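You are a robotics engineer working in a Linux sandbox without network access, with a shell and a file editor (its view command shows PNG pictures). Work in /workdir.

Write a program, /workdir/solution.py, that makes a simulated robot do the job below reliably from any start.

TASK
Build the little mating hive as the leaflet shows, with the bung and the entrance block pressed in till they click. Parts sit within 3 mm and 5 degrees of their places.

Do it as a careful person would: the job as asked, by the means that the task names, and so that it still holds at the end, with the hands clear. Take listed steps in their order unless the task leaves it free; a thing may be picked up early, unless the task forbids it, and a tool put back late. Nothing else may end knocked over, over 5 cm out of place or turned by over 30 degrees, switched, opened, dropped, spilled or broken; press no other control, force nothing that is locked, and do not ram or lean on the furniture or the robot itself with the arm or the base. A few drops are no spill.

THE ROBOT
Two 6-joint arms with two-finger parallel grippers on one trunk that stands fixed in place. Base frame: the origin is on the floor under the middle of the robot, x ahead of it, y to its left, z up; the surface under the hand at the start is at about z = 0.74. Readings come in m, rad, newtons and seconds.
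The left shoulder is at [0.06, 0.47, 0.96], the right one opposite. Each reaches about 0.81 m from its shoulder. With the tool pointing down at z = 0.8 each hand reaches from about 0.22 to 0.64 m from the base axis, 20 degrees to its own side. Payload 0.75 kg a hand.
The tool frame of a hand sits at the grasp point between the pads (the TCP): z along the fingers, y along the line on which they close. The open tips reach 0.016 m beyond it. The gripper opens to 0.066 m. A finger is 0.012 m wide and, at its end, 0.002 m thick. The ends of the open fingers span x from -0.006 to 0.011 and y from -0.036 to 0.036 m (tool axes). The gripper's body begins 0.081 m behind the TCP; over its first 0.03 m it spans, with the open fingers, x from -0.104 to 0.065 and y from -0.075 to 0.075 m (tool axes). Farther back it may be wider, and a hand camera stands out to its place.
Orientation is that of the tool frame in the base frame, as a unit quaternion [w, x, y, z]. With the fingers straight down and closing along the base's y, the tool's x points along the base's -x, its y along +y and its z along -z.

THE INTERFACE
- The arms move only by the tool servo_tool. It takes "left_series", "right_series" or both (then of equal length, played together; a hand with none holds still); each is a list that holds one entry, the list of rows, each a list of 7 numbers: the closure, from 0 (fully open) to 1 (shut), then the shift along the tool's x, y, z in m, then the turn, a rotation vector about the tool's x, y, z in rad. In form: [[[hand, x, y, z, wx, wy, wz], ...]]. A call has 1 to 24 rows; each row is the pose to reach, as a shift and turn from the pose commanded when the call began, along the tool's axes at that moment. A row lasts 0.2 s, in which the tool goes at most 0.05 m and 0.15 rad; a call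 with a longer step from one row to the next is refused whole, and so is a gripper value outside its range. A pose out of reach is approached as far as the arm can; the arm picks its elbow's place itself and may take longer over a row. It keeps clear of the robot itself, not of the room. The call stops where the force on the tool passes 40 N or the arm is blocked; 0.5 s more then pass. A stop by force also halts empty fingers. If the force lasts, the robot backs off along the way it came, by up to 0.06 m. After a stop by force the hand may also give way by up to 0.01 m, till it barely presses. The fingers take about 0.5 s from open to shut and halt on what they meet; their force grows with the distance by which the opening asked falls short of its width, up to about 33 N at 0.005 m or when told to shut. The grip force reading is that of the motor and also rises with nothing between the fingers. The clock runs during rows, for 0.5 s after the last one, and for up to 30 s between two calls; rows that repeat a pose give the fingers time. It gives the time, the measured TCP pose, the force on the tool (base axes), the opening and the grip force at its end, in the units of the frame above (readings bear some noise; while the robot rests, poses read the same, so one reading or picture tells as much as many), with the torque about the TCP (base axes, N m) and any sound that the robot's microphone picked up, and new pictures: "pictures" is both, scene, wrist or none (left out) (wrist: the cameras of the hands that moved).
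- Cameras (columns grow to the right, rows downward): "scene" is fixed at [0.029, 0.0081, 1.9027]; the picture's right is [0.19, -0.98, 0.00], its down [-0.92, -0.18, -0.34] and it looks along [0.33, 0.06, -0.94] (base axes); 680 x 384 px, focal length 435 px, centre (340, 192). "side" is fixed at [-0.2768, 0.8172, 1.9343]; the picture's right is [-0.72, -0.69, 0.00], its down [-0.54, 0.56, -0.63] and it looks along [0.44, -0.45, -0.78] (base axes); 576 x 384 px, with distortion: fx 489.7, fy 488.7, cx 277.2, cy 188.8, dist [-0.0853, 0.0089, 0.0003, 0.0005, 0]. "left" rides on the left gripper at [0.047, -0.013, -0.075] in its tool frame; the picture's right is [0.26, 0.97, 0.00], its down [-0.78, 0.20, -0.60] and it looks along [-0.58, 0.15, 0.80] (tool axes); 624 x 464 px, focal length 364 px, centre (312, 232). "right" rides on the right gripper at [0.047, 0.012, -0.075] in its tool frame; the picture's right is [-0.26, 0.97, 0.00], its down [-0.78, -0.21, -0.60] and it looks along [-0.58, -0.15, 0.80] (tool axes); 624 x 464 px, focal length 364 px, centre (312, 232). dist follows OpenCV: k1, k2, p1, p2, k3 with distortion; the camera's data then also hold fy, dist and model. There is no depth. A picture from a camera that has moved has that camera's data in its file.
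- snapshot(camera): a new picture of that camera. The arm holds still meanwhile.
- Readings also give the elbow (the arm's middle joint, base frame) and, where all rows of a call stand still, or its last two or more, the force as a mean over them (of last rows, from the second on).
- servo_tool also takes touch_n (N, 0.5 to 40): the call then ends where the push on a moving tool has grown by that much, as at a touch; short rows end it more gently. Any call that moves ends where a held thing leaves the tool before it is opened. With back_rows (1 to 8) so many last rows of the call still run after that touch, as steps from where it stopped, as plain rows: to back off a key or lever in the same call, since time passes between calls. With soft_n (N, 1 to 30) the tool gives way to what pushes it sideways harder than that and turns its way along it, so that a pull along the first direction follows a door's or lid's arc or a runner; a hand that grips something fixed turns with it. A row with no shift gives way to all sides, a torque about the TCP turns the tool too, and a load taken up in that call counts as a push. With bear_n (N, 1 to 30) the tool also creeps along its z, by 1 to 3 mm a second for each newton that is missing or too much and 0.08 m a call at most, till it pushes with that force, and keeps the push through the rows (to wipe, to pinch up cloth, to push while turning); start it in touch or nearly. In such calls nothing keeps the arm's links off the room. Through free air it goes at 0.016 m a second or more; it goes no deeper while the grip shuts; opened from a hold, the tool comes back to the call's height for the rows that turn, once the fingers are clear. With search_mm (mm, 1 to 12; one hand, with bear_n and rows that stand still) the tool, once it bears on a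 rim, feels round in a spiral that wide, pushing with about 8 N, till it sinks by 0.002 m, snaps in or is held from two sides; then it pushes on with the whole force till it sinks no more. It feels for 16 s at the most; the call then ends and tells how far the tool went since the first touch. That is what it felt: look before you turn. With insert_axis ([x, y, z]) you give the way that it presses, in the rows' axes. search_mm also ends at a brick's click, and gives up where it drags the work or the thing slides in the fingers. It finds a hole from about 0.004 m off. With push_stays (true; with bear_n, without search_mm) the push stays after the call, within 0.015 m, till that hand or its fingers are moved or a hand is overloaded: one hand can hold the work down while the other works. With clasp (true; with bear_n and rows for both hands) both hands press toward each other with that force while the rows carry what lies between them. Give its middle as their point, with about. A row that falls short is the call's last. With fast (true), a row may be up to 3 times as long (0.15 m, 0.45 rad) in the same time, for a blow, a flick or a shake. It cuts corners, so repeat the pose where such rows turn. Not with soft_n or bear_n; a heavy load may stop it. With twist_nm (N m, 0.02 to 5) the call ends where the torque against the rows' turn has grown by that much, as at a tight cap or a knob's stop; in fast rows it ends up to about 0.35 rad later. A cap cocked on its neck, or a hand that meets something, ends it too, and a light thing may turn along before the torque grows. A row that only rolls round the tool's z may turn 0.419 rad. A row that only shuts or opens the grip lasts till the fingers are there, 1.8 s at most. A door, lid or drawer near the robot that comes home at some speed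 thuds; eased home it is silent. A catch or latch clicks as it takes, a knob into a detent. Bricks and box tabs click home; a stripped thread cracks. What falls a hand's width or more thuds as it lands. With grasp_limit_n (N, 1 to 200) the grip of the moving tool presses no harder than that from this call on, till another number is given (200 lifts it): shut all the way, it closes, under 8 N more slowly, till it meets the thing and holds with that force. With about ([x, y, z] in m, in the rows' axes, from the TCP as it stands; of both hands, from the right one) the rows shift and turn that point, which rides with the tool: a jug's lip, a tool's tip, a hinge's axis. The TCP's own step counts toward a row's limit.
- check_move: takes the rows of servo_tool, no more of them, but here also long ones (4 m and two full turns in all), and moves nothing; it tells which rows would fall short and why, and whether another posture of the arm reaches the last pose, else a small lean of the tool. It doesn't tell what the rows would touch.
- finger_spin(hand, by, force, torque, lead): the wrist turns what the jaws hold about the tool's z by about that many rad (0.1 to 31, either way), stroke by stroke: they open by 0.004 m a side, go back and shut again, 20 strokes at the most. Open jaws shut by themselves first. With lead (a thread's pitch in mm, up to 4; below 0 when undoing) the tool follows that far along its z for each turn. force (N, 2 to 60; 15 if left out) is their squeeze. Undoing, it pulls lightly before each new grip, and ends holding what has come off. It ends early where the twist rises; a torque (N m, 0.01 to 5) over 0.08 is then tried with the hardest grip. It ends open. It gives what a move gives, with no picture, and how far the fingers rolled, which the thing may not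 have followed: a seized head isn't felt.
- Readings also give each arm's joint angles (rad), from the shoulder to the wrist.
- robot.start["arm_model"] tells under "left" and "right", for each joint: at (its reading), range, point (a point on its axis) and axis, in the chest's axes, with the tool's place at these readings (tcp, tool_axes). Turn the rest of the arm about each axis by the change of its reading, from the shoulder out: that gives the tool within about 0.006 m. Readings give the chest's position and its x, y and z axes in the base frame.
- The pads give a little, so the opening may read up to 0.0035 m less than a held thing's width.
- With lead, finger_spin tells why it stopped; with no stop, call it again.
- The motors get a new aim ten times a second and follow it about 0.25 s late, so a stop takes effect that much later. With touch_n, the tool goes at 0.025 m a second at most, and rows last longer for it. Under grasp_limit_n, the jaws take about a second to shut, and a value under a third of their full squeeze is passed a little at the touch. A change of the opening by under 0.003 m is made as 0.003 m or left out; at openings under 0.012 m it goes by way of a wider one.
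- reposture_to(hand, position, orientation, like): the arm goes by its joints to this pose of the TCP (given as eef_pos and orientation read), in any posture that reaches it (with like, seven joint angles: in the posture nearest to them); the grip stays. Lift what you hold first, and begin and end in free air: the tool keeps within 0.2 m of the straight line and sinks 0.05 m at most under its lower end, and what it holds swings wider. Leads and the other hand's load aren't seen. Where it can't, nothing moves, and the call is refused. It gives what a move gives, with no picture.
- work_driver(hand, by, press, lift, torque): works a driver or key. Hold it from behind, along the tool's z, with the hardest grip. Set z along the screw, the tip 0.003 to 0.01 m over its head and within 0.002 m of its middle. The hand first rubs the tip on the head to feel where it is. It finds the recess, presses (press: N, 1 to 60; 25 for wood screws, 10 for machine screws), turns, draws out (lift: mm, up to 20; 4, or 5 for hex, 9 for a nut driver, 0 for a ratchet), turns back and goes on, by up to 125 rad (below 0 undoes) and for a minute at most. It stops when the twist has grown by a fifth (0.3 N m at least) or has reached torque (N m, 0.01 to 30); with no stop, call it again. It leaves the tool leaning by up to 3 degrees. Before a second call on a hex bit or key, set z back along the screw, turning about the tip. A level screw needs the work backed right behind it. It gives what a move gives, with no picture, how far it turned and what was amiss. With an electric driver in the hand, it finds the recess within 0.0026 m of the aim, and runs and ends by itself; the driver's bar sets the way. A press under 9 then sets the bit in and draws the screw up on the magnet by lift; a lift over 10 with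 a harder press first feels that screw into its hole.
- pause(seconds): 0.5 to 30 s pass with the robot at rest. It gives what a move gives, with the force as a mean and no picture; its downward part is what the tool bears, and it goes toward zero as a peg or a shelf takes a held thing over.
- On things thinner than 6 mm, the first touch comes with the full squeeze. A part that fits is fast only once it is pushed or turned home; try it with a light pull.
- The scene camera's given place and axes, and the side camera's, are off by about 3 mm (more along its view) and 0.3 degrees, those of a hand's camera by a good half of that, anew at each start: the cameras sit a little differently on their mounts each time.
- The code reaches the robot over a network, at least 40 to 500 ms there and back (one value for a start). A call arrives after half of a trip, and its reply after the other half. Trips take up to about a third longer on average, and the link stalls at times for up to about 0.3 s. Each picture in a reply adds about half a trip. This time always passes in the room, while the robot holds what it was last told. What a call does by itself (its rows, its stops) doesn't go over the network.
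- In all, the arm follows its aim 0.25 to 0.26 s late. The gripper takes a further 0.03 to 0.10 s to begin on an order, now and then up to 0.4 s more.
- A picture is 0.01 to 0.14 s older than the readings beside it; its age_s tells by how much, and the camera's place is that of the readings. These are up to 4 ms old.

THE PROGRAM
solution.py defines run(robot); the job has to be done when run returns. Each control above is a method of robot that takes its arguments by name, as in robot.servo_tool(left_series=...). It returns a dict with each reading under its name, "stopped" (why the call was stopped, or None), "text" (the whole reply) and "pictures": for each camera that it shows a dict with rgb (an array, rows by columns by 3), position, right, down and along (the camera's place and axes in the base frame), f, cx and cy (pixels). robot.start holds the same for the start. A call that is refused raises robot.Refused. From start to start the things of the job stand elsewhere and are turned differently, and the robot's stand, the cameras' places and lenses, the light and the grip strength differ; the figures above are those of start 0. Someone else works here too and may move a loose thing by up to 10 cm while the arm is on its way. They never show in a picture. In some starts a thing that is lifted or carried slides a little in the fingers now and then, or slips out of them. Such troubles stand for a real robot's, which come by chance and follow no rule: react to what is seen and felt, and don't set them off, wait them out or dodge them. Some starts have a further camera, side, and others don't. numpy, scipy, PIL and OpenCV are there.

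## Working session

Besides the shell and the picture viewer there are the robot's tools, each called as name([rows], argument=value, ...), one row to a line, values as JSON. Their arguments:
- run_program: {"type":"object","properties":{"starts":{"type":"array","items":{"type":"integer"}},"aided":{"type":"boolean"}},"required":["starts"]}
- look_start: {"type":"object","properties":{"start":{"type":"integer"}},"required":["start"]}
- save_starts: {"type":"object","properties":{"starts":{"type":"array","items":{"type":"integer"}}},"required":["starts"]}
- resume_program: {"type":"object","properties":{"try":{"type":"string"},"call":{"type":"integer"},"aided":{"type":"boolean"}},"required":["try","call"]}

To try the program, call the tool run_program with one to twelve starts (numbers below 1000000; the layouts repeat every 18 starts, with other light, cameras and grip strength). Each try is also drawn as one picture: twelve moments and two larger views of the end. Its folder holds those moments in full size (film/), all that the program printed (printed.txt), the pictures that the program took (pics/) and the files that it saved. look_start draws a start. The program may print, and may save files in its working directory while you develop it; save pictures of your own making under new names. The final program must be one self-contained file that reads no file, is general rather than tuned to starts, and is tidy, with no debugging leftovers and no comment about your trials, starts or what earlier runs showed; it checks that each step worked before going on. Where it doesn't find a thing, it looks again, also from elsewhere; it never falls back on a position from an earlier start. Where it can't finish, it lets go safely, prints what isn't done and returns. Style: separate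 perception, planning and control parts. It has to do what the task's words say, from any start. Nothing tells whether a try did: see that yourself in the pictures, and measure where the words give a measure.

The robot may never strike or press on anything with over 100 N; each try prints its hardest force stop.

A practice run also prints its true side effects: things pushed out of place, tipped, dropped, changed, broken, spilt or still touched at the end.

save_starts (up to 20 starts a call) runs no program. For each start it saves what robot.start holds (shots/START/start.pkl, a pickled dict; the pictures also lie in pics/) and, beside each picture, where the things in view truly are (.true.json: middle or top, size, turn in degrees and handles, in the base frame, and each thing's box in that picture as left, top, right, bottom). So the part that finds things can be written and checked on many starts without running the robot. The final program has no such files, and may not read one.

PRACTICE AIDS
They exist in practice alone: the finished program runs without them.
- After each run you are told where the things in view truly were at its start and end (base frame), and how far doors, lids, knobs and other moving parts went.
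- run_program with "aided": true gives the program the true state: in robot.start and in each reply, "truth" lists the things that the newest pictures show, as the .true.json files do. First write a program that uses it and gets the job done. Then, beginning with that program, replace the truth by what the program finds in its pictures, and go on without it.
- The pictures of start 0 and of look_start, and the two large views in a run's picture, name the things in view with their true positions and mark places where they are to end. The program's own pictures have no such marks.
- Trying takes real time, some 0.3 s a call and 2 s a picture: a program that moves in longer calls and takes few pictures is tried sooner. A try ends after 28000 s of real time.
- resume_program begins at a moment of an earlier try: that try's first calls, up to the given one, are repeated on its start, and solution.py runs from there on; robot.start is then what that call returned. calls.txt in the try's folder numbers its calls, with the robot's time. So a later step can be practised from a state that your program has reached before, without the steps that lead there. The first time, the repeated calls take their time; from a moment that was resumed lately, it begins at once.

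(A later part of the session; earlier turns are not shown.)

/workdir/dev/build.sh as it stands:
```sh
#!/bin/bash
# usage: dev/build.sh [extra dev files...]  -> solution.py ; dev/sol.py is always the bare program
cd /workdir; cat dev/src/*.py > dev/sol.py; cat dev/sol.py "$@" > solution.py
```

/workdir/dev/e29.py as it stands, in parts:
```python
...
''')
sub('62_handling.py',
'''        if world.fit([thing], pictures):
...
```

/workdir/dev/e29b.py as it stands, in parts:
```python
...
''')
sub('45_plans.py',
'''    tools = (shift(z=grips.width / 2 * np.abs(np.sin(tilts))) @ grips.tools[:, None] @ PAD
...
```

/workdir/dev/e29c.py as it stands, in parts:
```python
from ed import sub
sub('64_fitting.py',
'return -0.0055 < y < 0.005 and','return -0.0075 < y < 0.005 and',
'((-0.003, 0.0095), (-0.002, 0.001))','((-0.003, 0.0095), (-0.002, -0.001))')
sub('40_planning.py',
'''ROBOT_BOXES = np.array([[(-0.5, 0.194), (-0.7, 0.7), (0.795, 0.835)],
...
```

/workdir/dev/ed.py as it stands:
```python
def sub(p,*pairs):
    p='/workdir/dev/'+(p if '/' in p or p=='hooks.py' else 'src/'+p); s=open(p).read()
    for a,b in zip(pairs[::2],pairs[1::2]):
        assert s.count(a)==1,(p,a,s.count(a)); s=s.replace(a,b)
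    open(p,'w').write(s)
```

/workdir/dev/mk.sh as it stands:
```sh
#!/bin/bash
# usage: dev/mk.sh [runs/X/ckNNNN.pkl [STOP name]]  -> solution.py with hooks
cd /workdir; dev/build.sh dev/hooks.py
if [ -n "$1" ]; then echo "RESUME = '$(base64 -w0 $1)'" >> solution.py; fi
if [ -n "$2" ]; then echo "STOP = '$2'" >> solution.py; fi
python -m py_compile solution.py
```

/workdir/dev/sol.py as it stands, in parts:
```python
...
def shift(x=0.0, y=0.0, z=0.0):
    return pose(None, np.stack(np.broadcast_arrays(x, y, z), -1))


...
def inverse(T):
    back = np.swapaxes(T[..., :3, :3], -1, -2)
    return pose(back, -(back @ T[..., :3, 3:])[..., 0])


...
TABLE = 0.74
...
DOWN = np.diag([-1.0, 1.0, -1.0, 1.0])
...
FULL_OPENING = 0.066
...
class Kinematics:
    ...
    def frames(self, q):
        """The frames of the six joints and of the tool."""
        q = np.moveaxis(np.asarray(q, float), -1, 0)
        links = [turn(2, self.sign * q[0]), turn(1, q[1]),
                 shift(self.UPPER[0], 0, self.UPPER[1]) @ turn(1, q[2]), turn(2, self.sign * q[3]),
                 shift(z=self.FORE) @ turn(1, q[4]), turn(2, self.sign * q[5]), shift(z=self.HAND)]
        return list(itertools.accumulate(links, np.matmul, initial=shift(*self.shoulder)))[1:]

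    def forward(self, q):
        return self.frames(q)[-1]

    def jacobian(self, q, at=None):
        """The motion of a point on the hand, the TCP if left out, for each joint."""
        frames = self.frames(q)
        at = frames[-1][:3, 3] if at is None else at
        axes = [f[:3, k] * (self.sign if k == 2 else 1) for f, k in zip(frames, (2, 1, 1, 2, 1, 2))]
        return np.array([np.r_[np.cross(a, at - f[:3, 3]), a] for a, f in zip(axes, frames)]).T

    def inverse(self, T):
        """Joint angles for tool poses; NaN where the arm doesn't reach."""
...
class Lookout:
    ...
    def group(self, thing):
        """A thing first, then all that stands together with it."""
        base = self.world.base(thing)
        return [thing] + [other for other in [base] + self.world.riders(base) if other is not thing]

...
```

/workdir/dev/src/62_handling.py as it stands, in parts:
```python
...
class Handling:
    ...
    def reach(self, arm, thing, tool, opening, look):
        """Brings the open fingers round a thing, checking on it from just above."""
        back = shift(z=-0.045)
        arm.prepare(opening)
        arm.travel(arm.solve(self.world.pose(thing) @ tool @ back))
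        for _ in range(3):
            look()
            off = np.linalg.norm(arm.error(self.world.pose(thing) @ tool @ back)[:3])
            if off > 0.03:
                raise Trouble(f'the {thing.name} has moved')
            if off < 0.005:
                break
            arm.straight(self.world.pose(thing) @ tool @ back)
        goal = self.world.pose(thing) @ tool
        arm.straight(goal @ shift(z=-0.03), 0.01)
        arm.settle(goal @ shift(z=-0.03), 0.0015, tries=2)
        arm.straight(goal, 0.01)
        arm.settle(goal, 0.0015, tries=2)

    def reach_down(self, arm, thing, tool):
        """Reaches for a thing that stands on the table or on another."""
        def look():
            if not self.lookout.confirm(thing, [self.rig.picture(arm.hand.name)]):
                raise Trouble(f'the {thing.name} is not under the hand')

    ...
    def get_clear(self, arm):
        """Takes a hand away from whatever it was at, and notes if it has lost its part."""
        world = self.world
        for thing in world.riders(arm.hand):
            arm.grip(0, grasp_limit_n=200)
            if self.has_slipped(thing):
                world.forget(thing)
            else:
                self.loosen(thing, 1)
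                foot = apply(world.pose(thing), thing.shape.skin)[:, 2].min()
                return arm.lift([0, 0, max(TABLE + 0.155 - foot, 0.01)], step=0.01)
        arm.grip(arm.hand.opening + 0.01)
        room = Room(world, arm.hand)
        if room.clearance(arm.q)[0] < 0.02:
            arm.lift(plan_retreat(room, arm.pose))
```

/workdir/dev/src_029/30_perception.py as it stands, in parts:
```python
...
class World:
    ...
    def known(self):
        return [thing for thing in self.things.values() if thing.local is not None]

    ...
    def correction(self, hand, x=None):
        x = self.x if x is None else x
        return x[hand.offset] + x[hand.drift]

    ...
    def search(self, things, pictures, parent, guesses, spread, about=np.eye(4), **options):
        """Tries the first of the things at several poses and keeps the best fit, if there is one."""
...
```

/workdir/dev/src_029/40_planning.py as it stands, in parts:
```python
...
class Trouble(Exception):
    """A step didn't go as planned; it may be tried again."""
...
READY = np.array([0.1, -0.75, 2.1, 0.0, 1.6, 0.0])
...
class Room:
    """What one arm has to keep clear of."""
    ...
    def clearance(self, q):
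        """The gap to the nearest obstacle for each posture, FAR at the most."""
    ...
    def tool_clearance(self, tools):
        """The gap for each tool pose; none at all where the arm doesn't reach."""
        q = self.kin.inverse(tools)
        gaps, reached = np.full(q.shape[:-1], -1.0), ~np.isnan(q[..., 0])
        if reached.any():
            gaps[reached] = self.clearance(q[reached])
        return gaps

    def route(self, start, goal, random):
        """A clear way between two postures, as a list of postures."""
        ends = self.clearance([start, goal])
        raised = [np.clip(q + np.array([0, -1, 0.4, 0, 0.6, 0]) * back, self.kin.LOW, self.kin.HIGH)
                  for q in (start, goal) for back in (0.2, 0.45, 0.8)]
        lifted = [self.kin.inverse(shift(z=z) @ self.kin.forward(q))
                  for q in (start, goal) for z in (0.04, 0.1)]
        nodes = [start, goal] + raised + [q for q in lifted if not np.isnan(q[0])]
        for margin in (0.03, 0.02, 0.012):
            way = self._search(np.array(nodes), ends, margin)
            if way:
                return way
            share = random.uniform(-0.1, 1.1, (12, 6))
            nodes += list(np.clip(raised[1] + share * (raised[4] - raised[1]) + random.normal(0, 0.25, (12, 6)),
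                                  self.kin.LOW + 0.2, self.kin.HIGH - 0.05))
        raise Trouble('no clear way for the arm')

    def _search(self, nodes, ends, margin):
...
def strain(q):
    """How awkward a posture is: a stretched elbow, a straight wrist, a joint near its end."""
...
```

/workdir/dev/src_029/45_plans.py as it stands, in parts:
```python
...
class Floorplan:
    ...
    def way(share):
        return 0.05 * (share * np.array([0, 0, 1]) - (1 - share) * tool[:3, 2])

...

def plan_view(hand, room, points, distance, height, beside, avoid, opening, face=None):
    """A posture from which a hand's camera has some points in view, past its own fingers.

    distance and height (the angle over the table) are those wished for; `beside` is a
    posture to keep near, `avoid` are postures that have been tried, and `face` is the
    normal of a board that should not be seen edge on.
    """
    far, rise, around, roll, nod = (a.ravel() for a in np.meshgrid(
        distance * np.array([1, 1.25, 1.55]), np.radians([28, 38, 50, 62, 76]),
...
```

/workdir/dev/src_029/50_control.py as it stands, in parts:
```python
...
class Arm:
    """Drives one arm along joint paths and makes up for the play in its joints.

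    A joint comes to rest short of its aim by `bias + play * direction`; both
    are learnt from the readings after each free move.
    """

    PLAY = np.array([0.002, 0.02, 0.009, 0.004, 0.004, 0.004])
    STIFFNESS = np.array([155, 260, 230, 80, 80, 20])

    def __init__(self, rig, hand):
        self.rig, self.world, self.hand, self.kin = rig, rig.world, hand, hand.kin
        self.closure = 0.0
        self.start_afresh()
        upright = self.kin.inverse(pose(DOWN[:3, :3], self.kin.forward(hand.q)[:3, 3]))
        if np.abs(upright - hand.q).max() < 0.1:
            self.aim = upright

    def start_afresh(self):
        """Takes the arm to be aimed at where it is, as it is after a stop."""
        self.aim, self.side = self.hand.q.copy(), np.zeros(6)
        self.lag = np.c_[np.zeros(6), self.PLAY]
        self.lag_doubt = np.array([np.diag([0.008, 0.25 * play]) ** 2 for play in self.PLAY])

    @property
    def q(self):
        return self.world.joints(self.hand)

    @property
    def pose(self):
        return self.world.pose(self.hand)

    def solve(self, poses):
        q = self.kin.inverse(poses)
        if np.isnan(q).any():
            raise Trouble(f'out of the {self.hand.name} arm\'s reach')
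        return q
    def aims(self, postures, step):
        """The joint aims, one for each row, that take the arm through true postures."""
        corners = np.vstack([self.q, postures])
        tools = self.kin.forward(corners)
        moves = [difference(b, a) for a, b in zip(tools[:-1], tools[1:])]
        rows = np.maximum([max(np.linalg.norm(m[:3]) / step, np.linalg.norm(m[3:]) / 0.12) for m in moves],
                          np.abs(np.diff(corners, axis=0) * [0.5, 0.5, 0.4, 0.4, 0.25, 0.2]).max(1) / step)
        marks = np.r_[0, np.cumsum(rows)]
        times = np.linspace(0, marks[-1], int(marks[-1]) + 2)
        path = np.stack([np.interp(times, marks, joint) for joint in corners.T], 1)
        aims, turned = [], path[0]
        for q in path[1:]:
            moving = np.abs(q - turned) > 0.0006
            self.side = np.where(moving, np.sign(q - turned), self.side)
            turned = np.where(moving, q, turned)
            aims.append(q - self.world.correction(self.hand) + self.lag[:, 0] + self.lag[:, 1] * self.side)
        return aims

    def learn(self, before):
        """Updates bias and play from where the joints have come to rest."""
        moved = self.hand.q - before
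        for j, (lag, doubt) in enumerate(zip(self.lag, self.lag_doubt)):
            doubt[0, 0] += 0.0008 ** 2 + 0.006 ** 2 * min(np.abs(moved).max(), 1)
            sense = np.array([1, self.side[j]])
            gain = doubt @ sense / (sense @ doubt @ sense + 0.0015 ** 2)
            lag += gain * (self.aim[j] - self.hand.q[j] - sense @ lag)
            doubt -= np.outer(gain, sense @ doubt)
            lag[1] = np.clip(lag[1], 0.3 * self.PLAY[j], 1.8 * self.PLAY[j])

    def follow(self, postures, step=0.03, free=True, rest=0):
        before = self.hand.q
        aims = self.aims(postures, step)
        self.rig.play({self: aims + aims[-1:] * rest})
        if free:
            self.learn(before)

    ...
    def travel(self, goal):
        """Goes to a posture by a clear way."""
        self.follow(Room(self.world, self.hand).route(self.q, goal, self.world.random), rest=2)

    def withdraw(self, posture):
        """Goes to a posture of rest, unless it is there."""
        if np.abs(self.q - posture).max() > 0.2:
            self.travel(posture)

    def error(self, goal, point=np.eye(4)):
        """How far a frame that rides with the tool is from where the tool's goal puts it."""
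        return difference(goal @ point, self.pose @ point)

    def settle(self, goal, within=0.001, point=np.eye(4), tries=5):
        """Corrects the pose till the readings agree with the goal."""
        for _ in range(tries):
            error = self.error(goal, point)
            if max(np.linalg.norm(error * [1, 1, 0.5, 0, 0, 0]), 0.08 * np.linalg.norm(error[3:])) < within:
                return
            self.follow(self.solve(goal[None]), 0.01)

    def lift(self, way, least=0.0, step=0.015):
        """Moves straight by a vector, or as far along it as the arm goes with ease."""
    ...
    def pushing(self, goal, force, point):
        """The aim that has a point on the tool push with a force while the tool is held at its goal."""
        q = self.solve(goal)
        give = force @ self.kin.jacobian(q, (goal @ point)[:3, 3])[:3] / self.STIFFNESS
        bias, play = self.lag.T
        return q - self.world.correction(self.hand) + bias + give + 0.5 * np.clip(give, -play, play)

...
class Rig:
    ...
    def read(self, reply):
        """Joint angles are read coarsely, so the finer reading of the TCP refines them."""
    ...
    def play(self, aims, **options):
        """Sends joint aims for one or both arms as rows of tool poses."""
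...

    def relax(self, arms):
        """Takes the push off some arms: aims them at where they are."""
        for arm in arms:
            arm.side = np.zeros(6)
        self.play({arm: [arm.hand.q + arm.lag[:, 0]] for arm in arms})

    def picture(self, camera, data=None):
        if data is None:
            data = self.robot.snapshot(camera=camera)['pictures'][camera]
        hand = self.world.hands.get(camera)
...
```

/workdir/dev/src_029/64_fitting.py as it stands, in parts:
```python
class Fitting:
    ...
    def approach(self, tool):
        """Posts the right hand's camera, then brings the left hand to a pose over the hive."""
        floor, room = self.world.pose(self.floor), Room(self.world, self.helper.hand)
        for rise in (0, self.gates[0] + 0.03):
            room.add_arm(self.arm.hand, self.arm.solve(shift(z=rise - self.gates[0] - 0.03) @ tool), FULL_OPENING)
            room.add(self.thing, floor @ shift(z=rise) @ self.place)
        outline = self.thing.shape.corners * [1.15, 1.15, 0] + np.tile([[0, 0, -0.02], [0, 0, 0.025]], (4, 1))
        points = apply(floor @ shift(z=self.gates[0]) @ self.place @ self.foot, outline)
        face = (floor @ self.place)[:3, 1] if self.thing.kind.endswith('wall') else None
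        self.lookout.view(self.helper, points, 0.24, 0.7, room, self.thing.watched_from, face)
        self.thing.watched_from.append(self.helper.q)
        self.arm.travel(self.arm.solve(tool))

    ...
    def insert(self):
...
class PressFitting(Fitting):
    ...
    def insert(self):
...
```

```bash
cd /workdir/dev; cp -r src src_030; python - <<'E'
from ed import sub
sub('50_control.py',
'''    A joint comes to rest short of its aim by `bias + play * direction`; both
    are learnt from the readings after each free move.
''','''    A joint comes to rest short of its aim by `sag + bias + play * direction`;
    bias and play are learnt from the readings after each free move.
''',
'''        self.start_afresh()
        upright = self.kin.inverse(pose(DOWN[:3, :3], self.kin.forward(hand.q)[:3, 3]))
        if np.abs(upright - hand.q).max() < 0.1:
            self.aim = upright

    def start_afresh(self):
        """Takes the arm to be aimed at where it is, as it is after a stop."""
        self.aim, self.side = self.hand.q.copy(), np.zeros(6)
        self.lag = np.c_[np.zeros(6), self.PLAY]
        self.lag_doubt = np.array([np.diag([0.008, 0.25 * play]) ** 2 for play in self.PLAY])
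''','''        self.start_afresh()

    def start_afresh(self):
        """Takes the arm to be aimed at where it is. After a stop that is only roughly so."""
        self.aim, self.side, self.aim_known = self.hand.q + self.sag(self.hand.q), np.zeros(6), False
        self.lag = np.c_[np.zeros(6), self.PLAY]
        self.lag_doubt = np.array([np.diag([0.008, 0.25 * play]) ** 2 for play in self.PLAY])

    def sag(self, q):
        """How far the joints give under the arm's own weight."""
        at_wrist, at_tool = self.kin.jacobian(q, self.kin.frames(q)[4][:3, 3]), self.kin.jacobian(q)
        sag = (2.2 * at_wrist[2] + 2.8 * at_tool[2]) / self.STIFFNESS
        sag[1] -= 0.003 + 0.015 * np.sin(q[1] + 0.196)
        return sag

    def offset(self, q):
        """How far from a posture the aim lies that holds the arm there, in the middle of its play."""
        return self.sag(q) + self.lag[:, 0]

    @property
    def is_pressing(self):
        return self.hand.force[2] > 18
''',
'''q - self.world.correction(self.hand) + self.lag[:, 0] + self.lag[:, 1] * self.side)''',
'''q - self.world.correction(self.hand) + self.offset(q) + self.lag[:, 1] * self.side)''',
'''        moved = self.hand.q - before
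''','''        moved, short = self.hand.q - before, self.aim - self.hand.q - self.sag(self.hand.q)
''',
'''gain * (self.aim[j] - self.hand.q[j] - sense @ lag)''','''gain * (short[j] - sense @ lag)''',
'''        if free:
            self.learn(before)''','''        if free and not self.is_pressing:
            self.learn(before)''',
'''        self.follow(Room(self.world, self.hand).route(self.q, goal, self.world.random), rest=2)
''','''        if not self.aim_known and strain(self.q) < 3:
            self.start_afresh()
            self.aim_known = self.rig.aim_outright(self)
        opening = max(self.hand.opening, FULL_OPENING * (1 - self.closure))
        self.follow(Room(self.world, self.hand, opening=opening).route(self.q, goal, self.world.random), rest=2)
''',
'''            error = self.error(goal, point)
            if max(np.linalg.norm(error * [1, 1, 0.5, 0, 0, 0]), 0.08 * np.linalg.norm(error[3:])) < within:
                return
''','''            error = self.error(goal, point)
            off = max(np.linalg.norm(error * [1, 1, 0.5, 0, 0, 0]), 0.08 * np.linalg.norm(error[3:]))
            if off < within or self.is_pressing:
                return
''',
'''        bias, play = self.lag.T
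        return q - self.world.correction(self.hand) + bias + give + 0.5 * np.clip(give, -play, play)''',
'''        play = self.lag[:, 1]
        return q - self.world.correction(self.hand) + self.offset(q) + give + 0.5 * np.clip(give, -play, play)''',
'''    def relax(self, arms):''','''    def aim_outright(self, arm):
        """Sends an arm's aim as a pose, not as a step from the last one. Tells whether the robot has taken it."""
        tool = arm.kin.forward(arm.aim)
        try:
            reply = self.robot.reposture_to(
                hand=arm.hand.name, position=tool[:3, 3].tolist(), like=np.insert(arm.aim, 2, 0).tolist(),
                orientation=np.roll(Rotation.from_matrix(tool[:3, :3]).as_quat(), 1).tolist())
        except self.robot.Refused:
            return False
        self.read(reply)
        return not reply['stopped']

    def relax(self, arms):''',
'''[arm.hand.q + arm.lag[:, 0]]''','''[arm.hand.q + arm.offset(arm.hand.q)]''')
sub('40_planning.py',
'''        """A clear way between two postures, as a list of postures."""
        ends = self.clearance([start, goal])
''','''        """A clear way between two postures, as a list of postures."""
        up, down = self._column(start), self._column(goal)
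        return [*up[1:], *self._link(up[-1], down[-1], random), *down[-2::-1]]

    def _column(self, q):
        """The postures from a tight one straight up to where there is room, if it gets no tighter on the way."""
        tools = shift(z=np.arange(0, 0.16, 0.01)) @ self.kin.forward(q)
        gaps = self.tool_clearance(tools)
        count = np.argmax(gaps > 0.02) + 1
        column = self.kin.inverse(tools[:count])
        is_clear = gaps[:count].min() > gaps[0] - 0.003 and strain(column).max() < strain(q) + 3
        return column if is_clear else q[None]

    def _link(self, start, goal, random):
        ends = self.clearance([start, goal])
''')
sub('64_fitting.py',
'''        floor, room = self.world.pose(self.floor), Room(self.world, self.helper.hand)
''','''        floor, room = self.world.pose(self.floor), Room(self.world, self.helper.hand, opening=FULL_OPENING)
''')
sub('45_plans.py',
'''def plan_view(''','''def plan_rise(world, hand, height):
    """How much of some height a hand can rise before it closes in on the other arm."""
    rises = np.append(np.arange(0, height, 0.005), height)
    gaps = Room(world, hand, world.known()).tool_clearance(shift(z=rises) @ world.pose(hand))
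    closing = (gaps[1:] < 0.015) & (np.diff(gaps) < -0.0005)
    return rises[np.argmax(np.r_[closing, True])]


def plan_view(''')
sub('62_handling.py',
'''        arm.settle(goal, 0.0015, tries=2)

''','''        arm.settle(goal, 0.0015, tries=2)
        if arm.is_pressing:
            self.rig.relax([arm])
        if np.linalg.norm(arm.error(goal)[:3]) > 0.007:
            raise Trouble(f'the fingers do not get round the {thing.name}')

''',
'''                return arm.lift([0, 0, max(TABLE + 0.155 - foot, 0.01)], step=0.01)
''','''                rise = plan_rise(world, arm.hand, max(TABLE + 0.155 - foot, 0.01))
                return arm.lift([0, 0, rise + 0.001], step=0.01)
''')
sub('66_job.py',
'''        for arm in arms:
            with contextlib.suppress(Trouble):
                self.handling.get_clear(arm)
        for arm in 2 * arms:
            with contextlib.suppress(Trouble):
                arm.withdraw(READY)
''','''        for count, arm in enumerate(2 * arms):
            if count < len(arms):
                with contextlib.suppress(Trouble):
                    self.handling.get_clear(arm)
            with contextlib.suppress(Trouble):
                arm.withdraw(READY)
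''')
E
cd /workdir; grep -h "close err" runs/030_start*/log.txt | python -c "
import sys,re,numpy as np
v=[np.linalg.norm([float(x) for x in re.search(r'\[(.*?)\]',l).group(1).split()][:3]) for l in sys.stdin]; print(len(v),np.sort(v)[-30:].round(1))"
grep -H "close err" runs/030_start*/log.txt | python -c "
import sys,re,numpy as np
for l in sys.stdin:
    v=np.linalg.norm([float(x) for x in re.search(r'\[(.*?)\]',l).group(1).split()][:3])
    if v>4: print(l[5:150].strip())"; cat dev/src/30_perception.py
```

```text
261 [2.1 2.1 2.2 2.2 2.3 2.3 2.3 2.4 2.4 2.4 2.5 2.5 2.6 2.6 2.6 2.6 2.7 3.
 3.  3.3 3.3 3.4 3.6 3.6 3.8 3.9 3.9 4.1 4.5 5.9]
030_start46/log.txt:35 87s     close err [-3.3 -2.2  4.4  2.8 -4.2  1.3] lean 16 pad [ 0.  0. 84.] q [ 130   77  119  -29  110 -182] width 5.0
030_start56/log.txt:706 1212s    close err [-0.8  3.1 -2.6 -9.6 -2.7  2.8] lean 0 pad [ 0.  0. 15.] q [  -4   37  218    1   58 -161] width 17.5
030_start57/log.txt:527 903s    close err [ -1.    3.3  -2.9 -10.8  -7.5  -5.1] lean 44 pad [  0. -43.  -9.] q [ 121   38  200 -108   87  210] wi
# ============================================================ perception

class Thing:
    """A part or stand. It rests on the table (parent None), on a thing, or in a hand."""

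    def __init__(self, name, kind, states):
        self.name, self.kind, self.shape, self.states = name, kind, SHAPES[kind], states
        self.parent = self.local = self.last_seen = None
        self.clicked, self.watched_from = False, []


class Hand:
    """An arm as the cameras know it.

    Its true joint angles are the readings plus a lasting offset and a part
    that drifts with the posture; its camera sits slightly off its mount.
    """

    def __init__(self, name, offset, drift, mount):
        self.name, self.kin = name, Kinematics(name)
        self.offset, self.drift, self.mount = offset, drift, mount
        self.q = self.q_seen = self.force = self.camera = None
        self.opening, self.lens = FULL_OPENING, None

    def hides(self, eye, rays, opening):
        """Which rays from a point in the tool frame pass through the gripper."""
        boxes = HAND_BOXES[((eye < HAND_BOXES[..., 0]) | (eye > HAND_BOXES[..., 1])).any(1)]
        hidden = crosses_boxes(eye, rays, boxes + [-0.002, 0.002])
        for mirror in ([1, 1, 1], [1, -1, 1]):
            start = eye * mirror - [0, opening / 2, 0]
            hidden |= crosses_hull(start, rays * mirror, FINGER_WEDGE) | crosses_boxes(start, rays * mirror, FINGER_ROOT)
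        return hidden

    def sees(self, points, opening):
        """Which points, given in the tool frame, the hand's own camera has in its picture."""
        pixels, seen = self.lens.project(self.camera, points)
        inside = ((pixels > 20) & (pixels < self.lens.size - 20)).all(-1) & (seen[..., 2] > 0)
        return inside & ~self.hides(self.camera[:3, 3], points - self.camera[:3, 3], opening)


class Lens:
    def __init__(self, data):
        self.focal, self.centre = data['f'], np.array([data['cx'], data['cy']]) - 0.5
        self.size = np.array(data['rgb'].shape[1::-1])

    def project(self, camera, points):
        """The pixels of some points, and the points in the camera's frame."""
        seen = apply(inverse(camera), points)
        return seen[..., :2] / np.maximum(seen[..., 2:], 1e-3) * self.focal + self.centre, seen


class Picture(Lens):
    def __init__(self, data, hand=None):
        super().__init__(data)
        self.hand, self.rgb = hand, data['rgb']
        axes = Rotation.from_matrix(np.array([data['right'], data['down'], data['along']]).T)
        self.given = pose(axes.as_matrix(), data['position'])
        image = cv2.GaussianBlur(self.rgb.astype('f4'), (0, 0), 0.6)
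        self.image = 2 * image - image.mean(2, keepdims=True)

    def gaps(self):
        """For each of twelve headings, every pixel's distance to the nearest edge that faces that way."""
        image = cv2.GaussianBlur(self.image, (0, 0), 0.9)
        gx, gy = (cv2.Sobel(image, -1, *order, scale=1 / 4) for order in ((1, 0), (0, 1)))
        doubled = ((gx + 1j * gy) ** 2).sum(-1)
        slope, heading = np.abs(doubled) ** 0.5, np.angle(doubled) / 2
        along = [np.int16(8 * slope * f(heading)) for f in (np.cos, np.sin)]
        edges = cv2.Canny(*along, 8 * 7, 8 * 14, L2gradient=True) > 0
        return np.array([cv2.distanceTransform((~edges | (np.cos(2 * heading - k * np.pi / 6) < 0.85)).astype('u1'),
                                               cv2.DIST_L2, 3) for k in range(12)])

    def edge_gap(self, pixels, headings):
        cells = np.clip(pixels + 0.5, 0, self.size - 1).astype(int)
        return self.gaps[headings, cells[..., 1], cells[..., 0]]

    def edge_peaks(self, pixels, halves, normals, reach):
        """The distances and strengths of the strongest edges across each piece of outline."""
        steps = np.arange(-reach - 1.5, reach + 1.6, 0.5)
        grid = (pixels[:, None, None] + np.linspace(-1, 1, 5)[:, None, None] * halves[:, None, None]
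                + steps[:, None] * normals[:, None, None]).reshape(-1, len(steps), 2).astype('f4')
        strips = cv2.remap(self.image, grid, None, cv2.INTER_CUBIC, borderMode=cv2.BORDER_REPLICATE)
        strips = strips.reshape(len(pixels), 5, len(steps), 3)
        slopes = strips[:, :, 2:] - strips[:, :, :-2]
        slope = np.linalg.norm(slopes.mean(1), axis=2)
        level = slope / (np.linalg.norm(slopes, axis=3).mean(1) + 1e-3)
        before, here, after = slope[:, :-2], slope[:, 1:-1], slope[:, 2:]
        strength = (here > before) * (here >= after) * here ** 2 / (here ** 2 + 25) * level[:, 1:-1] ** 4
        where = steps[2:-2] + 0.25 * (before - after) / np.minimum(before - 2 * here + after, -1e-6)
        best = np.argsort(-strength * (1 - 0.5 * np.abs(steps[2:-2]) / reach), axis=1)[:, :2 + reach // 4]
        return np.take_along_axis(where, best, 1), np.take_along_axis(strength, best, 1)


def crosses_boxes(eye, rays, boxes):
    """For each ray from the eye: does it pass through one of the boxes before its end?"""
    t = (boxes - eye[:, None])[None] / np.where(np.abs(rays) < 1e-9, 1e-9, rays)[:, None, :, None]
    enter = np.minimum(t[..., 0], t[..., 1]).max(2)
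    leave = np.maximum(t[..., 0], t[..., 1]).min(2)
    return ((enter < leave) & (enter < 1) & (leave > 0)).any(1)


def crosses_hull(eye, rays, planes):
    along = rays @ planes[:, :3].T
    t = (planes[:, 3] - planes[:, :3] @ eye) / np.where(np.abs(along) < 1e-9, 1e-9, along)
    enter, leave = np.where(along < 0, t, -np.inf).max(1), np.where(along < 0, np.inf, t).min(1)
    return (enter < leave) & (enter < 1) & (leave > 0)


def crosses_rounds(eye, rays, rounds):
    hit = np.zeros(len(rays), bool)
    a, b = (rays[:, :2] ** 2).sum(1), rays[:, :2] @ eye[:2]
    for radius, *heights in rounds:
        root = np.sqrt(np.maximum(b * b - a * (eye[:2] @ eye[:2] - radius ** 2), 0))
        t = np.sort((heights - eye[2]) / (rays[:, 2:] + 1e-9))
        enter = np.maximum((-b - root) / a, t[:, 0])
        hit |= (enter < np.minimum((root - b) / a, t[:, 1])) & (enter < 1)
    return hit


class Trace:
    """Pieces of outline in some pictures: where they lie, how they run, and how the doubts move them.

    Distances across a piece count in grains: a pixel, or the width of a bevel if that shows larger.
    """

    BEVEL = 0.0008

    def __init__(self, pictures, pixels, halves, flow, scale, weight, number, shot):
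        self.pictures, self.pixels, self.halves, self.flow = pictures, pixels, halves, flow
        self.weight, self.number, self.shot = weight, number, shot
        self.grain = np.maximum(self.BEVEL * scale, 1)
        self.normals = halves[:, ::-1] * [-1, 1] * (self.grain / np.linalg.norm(halves, axis=1))[:, None]
        self.slopes = (self.normals[:, None] @ flow)[:, 0] / self.grain[:, None] ** 2

    def basis(self):
        """The directions of doubt that the pictures can tell about."""
        gains, basis = np.linalg.eigh(self.slopes.T @ (self.slopes * self.weight[:, None]))
        return basis[:, gains > min(0.02, gains[-1] / 2)][:, -24:]

    def edges(self, reach):
        """For each piece: its motion across itself, and the distances and strengths of the edges near it."""
        found = [self.pictures[k].edge_peaks(self.pixels[self.shot == k], self.halves[self.shot == k],
                                             self.normals[self.shot == k], reach) for k in np.unique(self.shot)]
        return (self.slopes, *map(np.concatenate, zip(*found)))

    def rough_guesses(self, random, count=3):
        """Searches far and wide for ways to bring the outlines near edges that run like them."""
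        basis, total = self.basis(), np.cumsum(self.weight)
        some = np.searchsorted(total, (np.arange(160) + 0.5) / 160 * total[-1])
        flow, shot = (self.flow[some] @ basis).astype('f4'), self.shot[some]
        heading = np.round(np.arctan2(*self.normals[some].T[::-1]) / np.pi * 12).astype(int) % 12

        def scores(guesses, blur):
            places = np.tensordot(guesses.astype('f4'), flow, (-1, -1)) + self.pixels[some].astype('f4')
            gaps = np.concatenate([self.pictures[k].edge_gap(places[..., shot == k, :], heading[shot == k])
                                   for k in np.unique(shot)], -1)
            return 2 * min(total[-1], 160) * np.exp(-0.5 * (gaps / blur) ** 2).mean(-1) - 0.5 * (guesses ** 2).sum(-1)

        guesses = random.normal(size=(6000, basis.shape[1]))
        guesses = guesses[np.argsort(-scores(guesses, 5))[:60]]
        for blur, scatter in ((4, 0.3), (3, 0.15), (2.5, 0.07)):
            brood = np.r_[guesses[None], guesses + scatter * random.normal(size=(60, *guesses.shape))]
            score = scores(brood, blur)
            guesses = brood[score.argmax(0), np.arange(len(guesses))][np.argsort(-score.max(0))[:35]]
        chosen = []
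        for guess in guesses:
            if all(np.percentile(np.abs(flow @ (guess - other)), 75) > 4 for other in chosen):
                chosen.append(guess)
        return np.array(chosen[:count]) @ basis.T


class Match:
    """A step, in units of a spread of states, and how well it lays each piece of a trace on an edge."""

    def __init__(self, trace, spread, step, information, hits):
        self.trace, self.spread, self.step, self.information, self.hits = trace, spread, step, information, hits
        self.score = max((2 * hits - 1) @ trace.weight - 0.1 * step @ step, 1e-3)

    def share(self, pieces, doubt=0.3):
        weight = self.trace.weight * pieces
        return self.hits @ weight / (weight.sum() + doubt + 1e-9)

    def is_plausible(self):
        return self.step @ self.step < 25 + 3 * len(self.step)


class World:
    """One Kalman filter over the poses of all things and the errors of both arms."""

    TOOL_ERROR = np.array([0.005, 0.006, 0.003, 0.055, 0.055, 0.07])
    DRIFT = np.array([0.002, 0.003, 0.004, 0.004, 0.005, 0.004])
    MOUNT = np.array([0.0015, 0.0015, 0.002, 0.003, 0.003, 0.003])

    def __init__(self):
        blocks = (slice(k, k + 6) for k in itertools.count(0, 6))
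        self.things = {name: Thing(name, KINDS.get(name, name), next(blocks))
                       for name in ('floor', 'rack', 'holder', *KINDS)}
        self.hands = {name: Hand(name, *itertools.islice(blocks, 3)) for name in HANDS}
        self.x = np.zeros(next(blocks).start)
        self.P = np.zeros((len(self.x), len(self.x)))
        self.random = np.random.default_rng(0)
        self.keep_out, self.front_edge, self.left_edge = [], 0.2, 0.68
        for hand in self.hands.values():
            self.P[hand.drift, hand.drift] = np.diag(self.DRIFT ** 2)
            self.P[hand.mount, hand.mount] = np.diag(self.MOUNT ** 2)
            self.mistrust(hand, 1)

    def __getitem__(self, name):
        return self.things[name]

    def other(self, hand):
        return self.hands[HANDS[1 - HANDS.index(hand.name)]]

    def known(self):
        return [thing for thing in self.things.values() if thing.local is not None]

    def lying(self):
        return [thing for thing in self.known() if thing.parent is None]

    def riders(self, body):
        """Everything that rests on a thing or is held in a hand."""
        near = [thing for thing in self.known() if thing.parent is body]
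        return near + [rider for thing in near for rider in self.riders(thing)]

    @staticmethod
    def base(thing):
        """The thing that carries a thing, or the thing itself."""
        return thing.parent if isinstance(thing.parent, Thing) else thing

    def correction(self, hand, x=None):
        x = self.x if x is None else x
        return x[hand.offset] + x[hand.drift]

    def joints(self, hand, x=None):
        return hand.q + self.correction(hand, x)

    def pose(self, body, x=None):
        x = self.x if x is None else x
        if body is None:
            return np.eye(4)
        if isinstance(body, Hand):
            return body.kin.forward(self.joints(body, x))
        return self.pose(body.parent, x) @ body.local @ from_vector(x[body.states])

    def relative(self, body, frame):
        return inverse(self.pose(frame)) @ self.pose(body)

    def camera(self, picture, x=None):
        x, hand = self.x if x is None else x, picture.hand
        if hand is None:
            return picture.given
        return self.pose(hand, x) @ hand.camera @ from_vector(x[hand.mount])

    def put(self, thing, parent, local, spread, about=np.eye(4)):
        """Starts afresh on a thing's pose; the spread is meant in its frame `about`."""
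        thing.parent, thing.local = parent, local
        self.x[thing.states] = self.P[thing.states] = self.P[:, thing.states] = 0
        self.doubt(thing, spread, about)

    def forget(self, thing):
        if thing.local is not None and self.base(thing).local is not None:
            thing.last_seen = self.pose(thing)
        thing.parent = thing.local = None

    def doubt(self, thing, spread, about=np.eye(4)):
        root = adjoint(about) * spread
        self.P[thing.states, thing.states] += root @ root.T

    def mistrust(self, hand, share):
        """Allows for joint offsets of the kind that turn the tool more than they shift it."""
        working = hand.kin.inverse(shift(0.4, -0.17 * hand.kin.sign, 0.85) @ DOWN)
        root = np.c_[np.linalg.inv(hand.kin.jacobian(working)) * self.TOOL_ERROR, 0.006 * np.eye(6)]
        self.P[hand.offset, hand.offset] += share ** 2 * root @ root.T

    def age(self, hand):
        """Lets the drifting part of an arm's error change with the way it has gone."""
        if hand.q_seen is not None:
            keep = np.exp(-np.linalg.norm(hand.q - hand.q_seen) / 2)
            self.x[hand.drift] *= keep
            self.P[hand.drift] *= keep
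            self.P[:, hand.drift] *= keep
            self.P[hand.drift, hand.drift] += np.diag((1 - keep ** 2) * self.DRIFT ** 2 + 0.0004 ** 2)
        hand.q_seen = hand.q

    def _motion(self, body, x):
        """How each state moves a body: a 6 x N matrix of small motions in the base frame."""
        if isinstance(body, Thing):
            motion = self._motion(body.parent, x)
            motion[:, body.states] = adjoint(self.pose(body, x))
            return motion
        motion = np.zeros((6, len(x)))
        if body is not None:
            jacobian = body.kin.jacobian(self.joints(body, x), np.zeros(3))
            motion[:, body.offset] = motion[:, body.drift] = jacobian
        return motion

    def hidden(self, eye, points, x):
        hidden = crosses_boxes(eye, points - eye, ROBOT_BOXES[:1])
        for body in self.known() + list(self.hands.values()):
            back = inverse(self.pose(body, x))
            start = apply(back, [eye])[0]
            rays = apply(back, points) - start
            if isinstance(body, Hand):
                hidden |= body.hides(start, rays, body.opening)
                continue
            near = ~hidden & crosses_boxes(start, rays, body.shape.bounds[None] + [-0.002, 0.002])
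            if near.any():
                hidden[near] = (crosses_boxes(start, rays[near], body.shape.solids + [8e-5, -8e-5])
                                | crosses_rounds(start, rays[near], body.shape.rounds))
        return hidden

    def outline(self, thing, picture, x):
        """The visible pieces of a thing's edges: middles, half lengths, and weights."""
        camera = self.camera(picture, x)
        ends = apply(self.pose(thing, x), thing.shape.pieces)
        pixels, seen = picture.project(camera, ends)
        length = np.linalg.norm(pixels[:, 1] - pixels[:, 0], axis=1) * (seen[..., 2].min(1) > 0.02)
        counts = np.clip(np.round(length / 14), length > 2.5, 6).astype(int)
        piece = np.repeat(np.arange(len(ends)), counts)
        share = (np.arange(len(piece)) - (np.cumsum(counts) - counts)[piece] + 0.5) / counts[piece]
        along = ends[piece, 1] - ends[piece, 0]
        middles, halves = ends[piece, 0] + along * share[:, None], along * 0.35 / counts[piece, None]
        pixels = picture.project(camera, middles)[0]
        keep = ((pixels > 4) & (pixels < picture.size - 5)).all(1)
        if keep.any():
            tips = np.concatenate([(middles + halves)[keep], (middles - halves)[keep]])
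            keep[keep] = ~self.hidden(camera[:3, 3], tips, x).reshape(2, -1).any(0)
        owners, sharpness = thing.shape.owners[piece[keep]], thing.shape.sharpness[piece[keep]]
        return middles[keep], halves[keep], sharpness / (1 + np.bincount(owners)[owners] / 6)

    def _trace(self, things, pictures, x, root):
        """The outlines in the pictures at the state x, and how the columns of root move them."""
        rows = []
        for shot, picture in enumerate(pictures):
            camera = self.camera(picture, x)
            own = self._motion(picture.hand, x)
            if picture.hand:
                own[:, picture.hand.mount] = adjoint(camera)
            for number, thing in enumerate(things):
                middles, halves, weights = self.outline(thing, picture, x)
                pixels, seen = picture.project(camera, middles)
                pull = np.eye(3)[:2] - seen[:, :2, None] / seen[:, 2:, None] * [0, 0, 1]
                pull = pull * picture.focal / seen[:, 2:, None] @ camera[:3, :3].T
                flow = np.concatenate([pull, np.cross(middles[:, None], pull)], 2)
                rows.append((pixels, picture.project(camera, middles + halves)[0] - pixels,
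                             flow @ ((self._motion(thing, x) - own) @ root), picture.focal / seen[:, 2],
                             weights, np.full(len(middles), number), np.full(len(middles), shot)))
        return Trace(pictures, *map(np.concatenate, zip(*rows)))

    def _refine(self, things, pictures, root, z, reach, scatter):
        """Draws a guess, in units of root, on to the edges near the outlines."""
        for stage in range(5):
            trace = self._trace(things, pictures, self.x + root @ z, root)
            if len(trace.weight) < 10:
                return None
            slopes, where, strength = trace.edges(reach)
            basis = trace.basis()
            guesses = (z @ basis)[None]
            if stage < 2 and reach > 4:
                guesses = np.r_[guesses, guesses + scatter * self.random.normal(size=(4 * reach, basis.shape[1]))]
            step, information, hits = settle(slopes @ basis, where + (slopes @ z)[:, None], strength,
                                              trace.weight, guesses, min(reach / 4, 4))
            moved = np.percentile(np.abs(slopes @ (basis @ step - z)), 90)
            z, reach = basis @ step, 8 if moved > 4 else 4
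            if moved < 0.5:
                break
        return Match(trace, root @ basis, step, information, hits)

    def fit(self, things, pictures, needed=0.66, unanimous=False):
        """Fits the things' edges to the pictures and returns how much speaks for the fit, or 0.

        Guesses drawn from the filter's doubt are improved side by side; the filter
        takes up the best one if it is plausible and matches well. A picture that
        disagrees with the others is left out, unless they have to be unanimous.
        """
        values, vectors = np.linalg.eigh(self.P)
        root = vectors[:, values > 1e-13] * np.sqrt(values[values > 1e-13])
        trace = self._trace(things, pictures, self.x, root)
        if len(trace.weight) < 10:
            return 0.0
        doubt = np.percentile(np.linalg.norm(trace.flow, axis=(1, 2)) / trace.grain, 75)
        starts = [(np.zeros(root.shape[1]), int(min(2 * doubt + 4, 30)), 1)]
        if doubt > 5:
            starts += [(z, 10, 3 / doubt) for z in trace.rough_guesses(self.random)]
        matches = [match for start in starts if (match := self._refine(things, pictures, root, *start))]
        if not matches:
            return 0.0
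        best = max(matches, key=lambda match: match.score)
        agreeing = [p for k, p in enumerate(pictures) if best.share(best.trace.shot == k, 0) >= 0.5]
        if 0 < len(agreeing) < len(np.unique(best.trace.shot)):
            return 0.0 if unanimous else self.fit(things, agreeing, needed)
        if not self._convinces(things, best, needed):
            return 0.0
        self.x = self.x + best.spread @ best.step
        self.P = self.P - best.spread @ (np.eye(len(best.step)) - np.linalg.inv(best.information)) @ best.spread.T
        return best.score

    def _convinces(self, things, match, needed):
        """Whether a fit lays enough of all the edges, and of the first thing's, on edges in the pictures."""
        def share(members):
            return match.share(np.array([thing in members for thing in things])[match.trace.number])

        shares = share(things), max(share(things[:1]), share(things[:1] + self.riders(things[0])))
        return min(shares) > needed - 0.07 and max(shares) > needed and match.is_plausible()

    def search(self, things, pictures, parent, guesses, spread, about=np.eye(4), **options):
        """Tries the first of the things at several poses and keeps the best fit, if there is one."""
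        thing = things[0]
        start = best = 0.0, self.x, self.P, thing.parent, thing.local
        for local in guesses:
            self.x, self.P = start[1].copy(), start[2].copy()
            self.put(thing, parent, local, spread, about)
            match = self.fit(things, pictures, **options)
            if match > best[0]:
                best = match, self.x, self.P, parent, local
        match, self.x, self.P, thing.parent, thing.local = best
        return match


def settle(slopes, where, strength, weight, guesses, blur, noise=0.35):
    """Draws each guess toward the edges near it, ever more narrowly, and keeps the best.

    The guesses are in units of their prior spread. Returns the best one, its
    information matrix, and how well it lays each piece of outline on an edge.
    """
    unit = np.eye(slopes.shape[1])
    outer = (slopes[:, :, None] * slopes[:, None]).reshape(len(slopes), -1)
    for width in np.r_[np.geomspace(max(blur, 1), 0.5, 7), 0.5, 0.5]:
        near = strength * np.exp(-0.5 * ((where - (guesses @ slopes.T)[..., None]) / width) ** 2)
        total = near.sum(2)
        share = weight / (total + 0.15) / max(noise, 0.7 * width) ** 2
        score = np.log1p(total / 0.15) @ weight - 0.5 * (guesses ** 2).sum(1)
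        information = ((total * share) @ outer).reshape(-1, *unit.shape) + unit
        pull = ((near * where).sum(2) * share) @ slopes
        order = np.argsort(-score)[:max(1, int(0.7 * len(score)))]
        guesses = np.linalg.solve(information[order], pull[order, :, None])[..., 0]
    best = order[0]
    return guesses[0], information[best], np.minimum(2 * total[best], 1)
```

```bash
cd /workdir; diff -r dev/src_030 dev/src | grep -c '^[<>]'; grep -n "aim_known\|_column\|plan_rise\|is_pressing" dev/src/*.py | cut -c1-140; dev/mk.sh; echo built; cat dev/src/35_survey.py
```

```text
99
dev/src/40_planning.py:80:        up, down = self._column(start), self._column(goal)
dev/src/40_planning.py:83:    def _column(self, q):
dev/src/45_plans.py:382:def plan_rise(world, hand, height):
dev/src/50_control.py:24:        self.aim, self.side, self.aim_known = self.hand.q + self.sag(self.hand.q), np.zeros(6), False
dev/src/50_control.py:40:    def is_pressing(self):
dev/src/50_control.py:90:        if free and not self.is_pressing:
dev/src/50_control.py:98:        if not self.aim_known and strain(self.q) < 3:
dev/src/50_control.py:100:            self.aim_known = self.rig.aim_outright(self)
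dev/src/50_control.py:118:            if off < within or self.is_pressing:
dev/src/62_handling.py:29:        if arm.is_pressing:
dev/src/62_handling.py:171:                rise = plan_rise(world, arm.hand, max(TABLE + 0.155 - foot, 0.01))
built
# Each material's red, green and blue as a multiple of the table's.
COLOURS = {'pine': (1.18, 1.21, 1.17), 'beech': (1.41, 1.47, 1.5), 'yellow': (1.27, 1.38, 0.89),
           'red': (0.99, 0.68, 0.77), 'green': (0.34, 0.67, 0.53), 'blue': (0.79, 1.14, 1.51),
           'white': (1.44, 1.74, 2.08), 'brown': (0.69, 0.66, 0.76), 'shade': (0.77, 0.77, 0.8),
           'grey': (1.09, 1.16, 1.24)}


def tones(rgb):
    """Brightness, redness and yellowness on a log scale."""
    axes = np.array([(1 / 3, 1 / 3, 1 / 3), (3, -3, 0), (0, 3, -3)], 'f4')
    return np.log(np.minimum(rgb, 255, dtype='f4') + 10) @ axes.T


class Template:
    """What shows of a thing and its riders from above: spots of colour and level edges."""

    def __init__(self, world, thing):
        self.rest = shift(z=-thing.shape.bounds[2, 0])
        group = [(part.shape, self.rest @ world.relative(part, thing)) for part in [thing] + world.riders(thing)]

        def shows(points, covers):
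            clear, eye = np.ones(len(points), bool), np.array([0, 0, 50.0])
            for shape, at in covers:
                clear &= ~crosses_boxes(eye, apply(inverse(at), points) - eye, shape.solids + [5e-4, -5e-4])
            return clear

        spots = np.concatenate([apply(at, shape.spots) for shape, at in group])
        materials = np.concatenate([shape.materials for shape, _ in group])
        keep = shows(spots, group[1:]) & np.isin(materials, list(COLOURS))
        self.spots, self.materials = spots[keep], materials[keep]
        kinds, index, counts = np.unique(self.materials, return_inverse=True, return_counts=True)
        self.weights = 1 / counts[index] / len(kinds)

        ends = np.concatenate([apply(at, shape.pieces) for shape, at in group])
        middles, along = ends.mean(1), ends[:, 1] - ends[:, 0]
        on_top = np.abs(middles[:, 2:] - self.spots[:, 2]).min(1) < 0.003
        lengths = np.cumsum(np.hypot(*along.T[:2]) * on_top * shows(middles, group))
        chosen = np.searchsorted(lengths, (np.arange(96) + 0.5) / 96 * lengths[-1])
        self.edges, self.headings = middles[chosen], np.arctan2(*along[chosen].T[1::-1])
        self.radius = np.hypot(*self.edges.T[:2]).max()


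class Survey:
    """A picture laid out over the table's plan, to find things wherever they lie."""

    CELL, BORDER = 0.003, 56
    ZONE = np.array([(0.2, 0.74), (-0.46, 0.76)])

    def __init__(self, picture, camera):
        self.picture, self.camera = picture, camera
        self.xs, self.ys = (np.arange(low / self.CELL - self.BORDER, high / self.CELL + self.BORDER) * self.CELL
                            for low, high in self.ZONE)
        self.inner = (slice(self.BORDER, -self.BORDER),) * 2
        self.image = picture.rgb.astype('f4')
        coarser = self.CELL * picture.focal / (camera[2, 3] - TABLE)
        if coarser > 1.5:
            self.image = cv2.GaussianBlur(self.image, (0, 0), 0.4 * coarser)
        self.maps = {}
        colours, seen = self._layer(0.0)
        middle = (slice(self.BORDER + 40, -self.BORDER - 10), slice(self.BORDER + 30, -self.BORDER - 50))
        self.table = np.median(colours[middle][seen[middle]] if seen[middle].any() else colours[0], axis=0)

    def _layer(self, height):
        grid = np.stack(np.broadcast_arrays(self.xs[:, None], self.ys, TABLE + height), -1)
        pixels = self.picture.project(self.camera, grid)[0].astype('f4')
        seen = ((pixels > 1) & (pixels < self.picture.size - 2)).all(-1)
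        return cv2.remap(self.image, np.clip(pixels, -9, 9999), None, cv2.INTER_LINEAR), seen

    def _map(self, height, material=None):
        """How like a material each cell is; with none, its edge's doubled heading as a complex number."""
        key = round(height / 0.004), material
        if key not in self.maps:
            colours, seen = self._layer(0.004 * key[0])
            colours = tones(colours)
            if material:
                colour = tones((self.table + 10) * COLOURS[material] - 10)
                spread = 0.3 * ((colour - tones(self.table)) ** 2).sum() + 0.02
                values = np.exp(-((colours - colour) ** 2).sum(-1) / spread)
            else:
                gx, gy = (cv2.Sobel(colours, -1, *order, scale=1 / 4) for order in ((0, 1), (1, 0)))
                values = ((gy - 1j * gx) ** 2).sum(-1) / ((gx ** 2 + gy ** 2).sum(-1) + 0.025)
            self.maps[key] = values * seen
        return self.maps[key]

    def table_edges(self, near, left):
        """The table's front x and left y, looking outward from those that it is known to reach."""
        colours, seen = self._layer(0.0)
        unlike = np.linalg.norm(tones(colours) - tones(self.table), axis=2) + ~seen
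        i, j = np.searchsorted(self.xs, near), np.searchsorted(self.ys, left)
        edges = []
        for lines in (unlike[i::-1, self.BORDER + 20:j], unlike[i:i + 70, j:].T):
            off = np.percentile(lines, 35, axis=1) > 0.24
            edges.append(self.CELL * max(np.argmax(np.r_[off[:-2] & off[1:-1] & off[2:], True]) - 2, 0))
        return near - edges[0], left + edges[1]

    def find(self, template, allowed):
        """The best score and pose for a template, its origin where `allowed(points)` says it may be."""
        places = np.stack(np.broadcast_arrays(self.xs[:, None], self.ys, TABLE), -1)[self.inner]
        free = allowed(places)
        if not free.any():
            return -np.inf, None
        left, top, columns, rows = cv2.boundingRect(free.astype('u1'))
        window = np.s_[top:top + rows, left:left + columns]
        places, barred = places[window], np.where(free[window], 0, -9).astype('f4')
        spots = [self._map(z, m) * np.float32(0.5 * w)
                 for z, m, w in zip(template.spots[:, 2], template.materials, template.weights)]
        edges = [self._map(z) for z in template.edges[:, 2]]
        best, corner = (-np.inf, None), np.add((top, left), self.BORDER)
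        for yaw in np.linspace(-np.pi, np.pi, int(max(1200 * template.radius, 48)), endpoint=False):
            cells = [np.round(apply(turn(2, yaw), points)[:, :2] / self.CELL).astype(int) + corner
                     for points in (template.spots, template.edges)]
            score = barred.copy()
            for values, (i, j) in zip(spots, cells[0]):
                score += values[i:i + rows, j:j + columns]
            a, b = np.nonzero(score > max(0.6 * score.max(), best[0] - 0.5))
            score = score[a, b]
            for values, (i, j), heading in zip(edges, cells[1], template.headings):
                score += 0.5 / len(edges) * (values[a + i, b + j] * np.exp(-2j * (heading + yaw))).real
            if len(score) and score.max() > best[0]:
                best = score.max(), on_table(*places[a, b][score.argmax(), :2], yaw) @ template.rest
        return best
```

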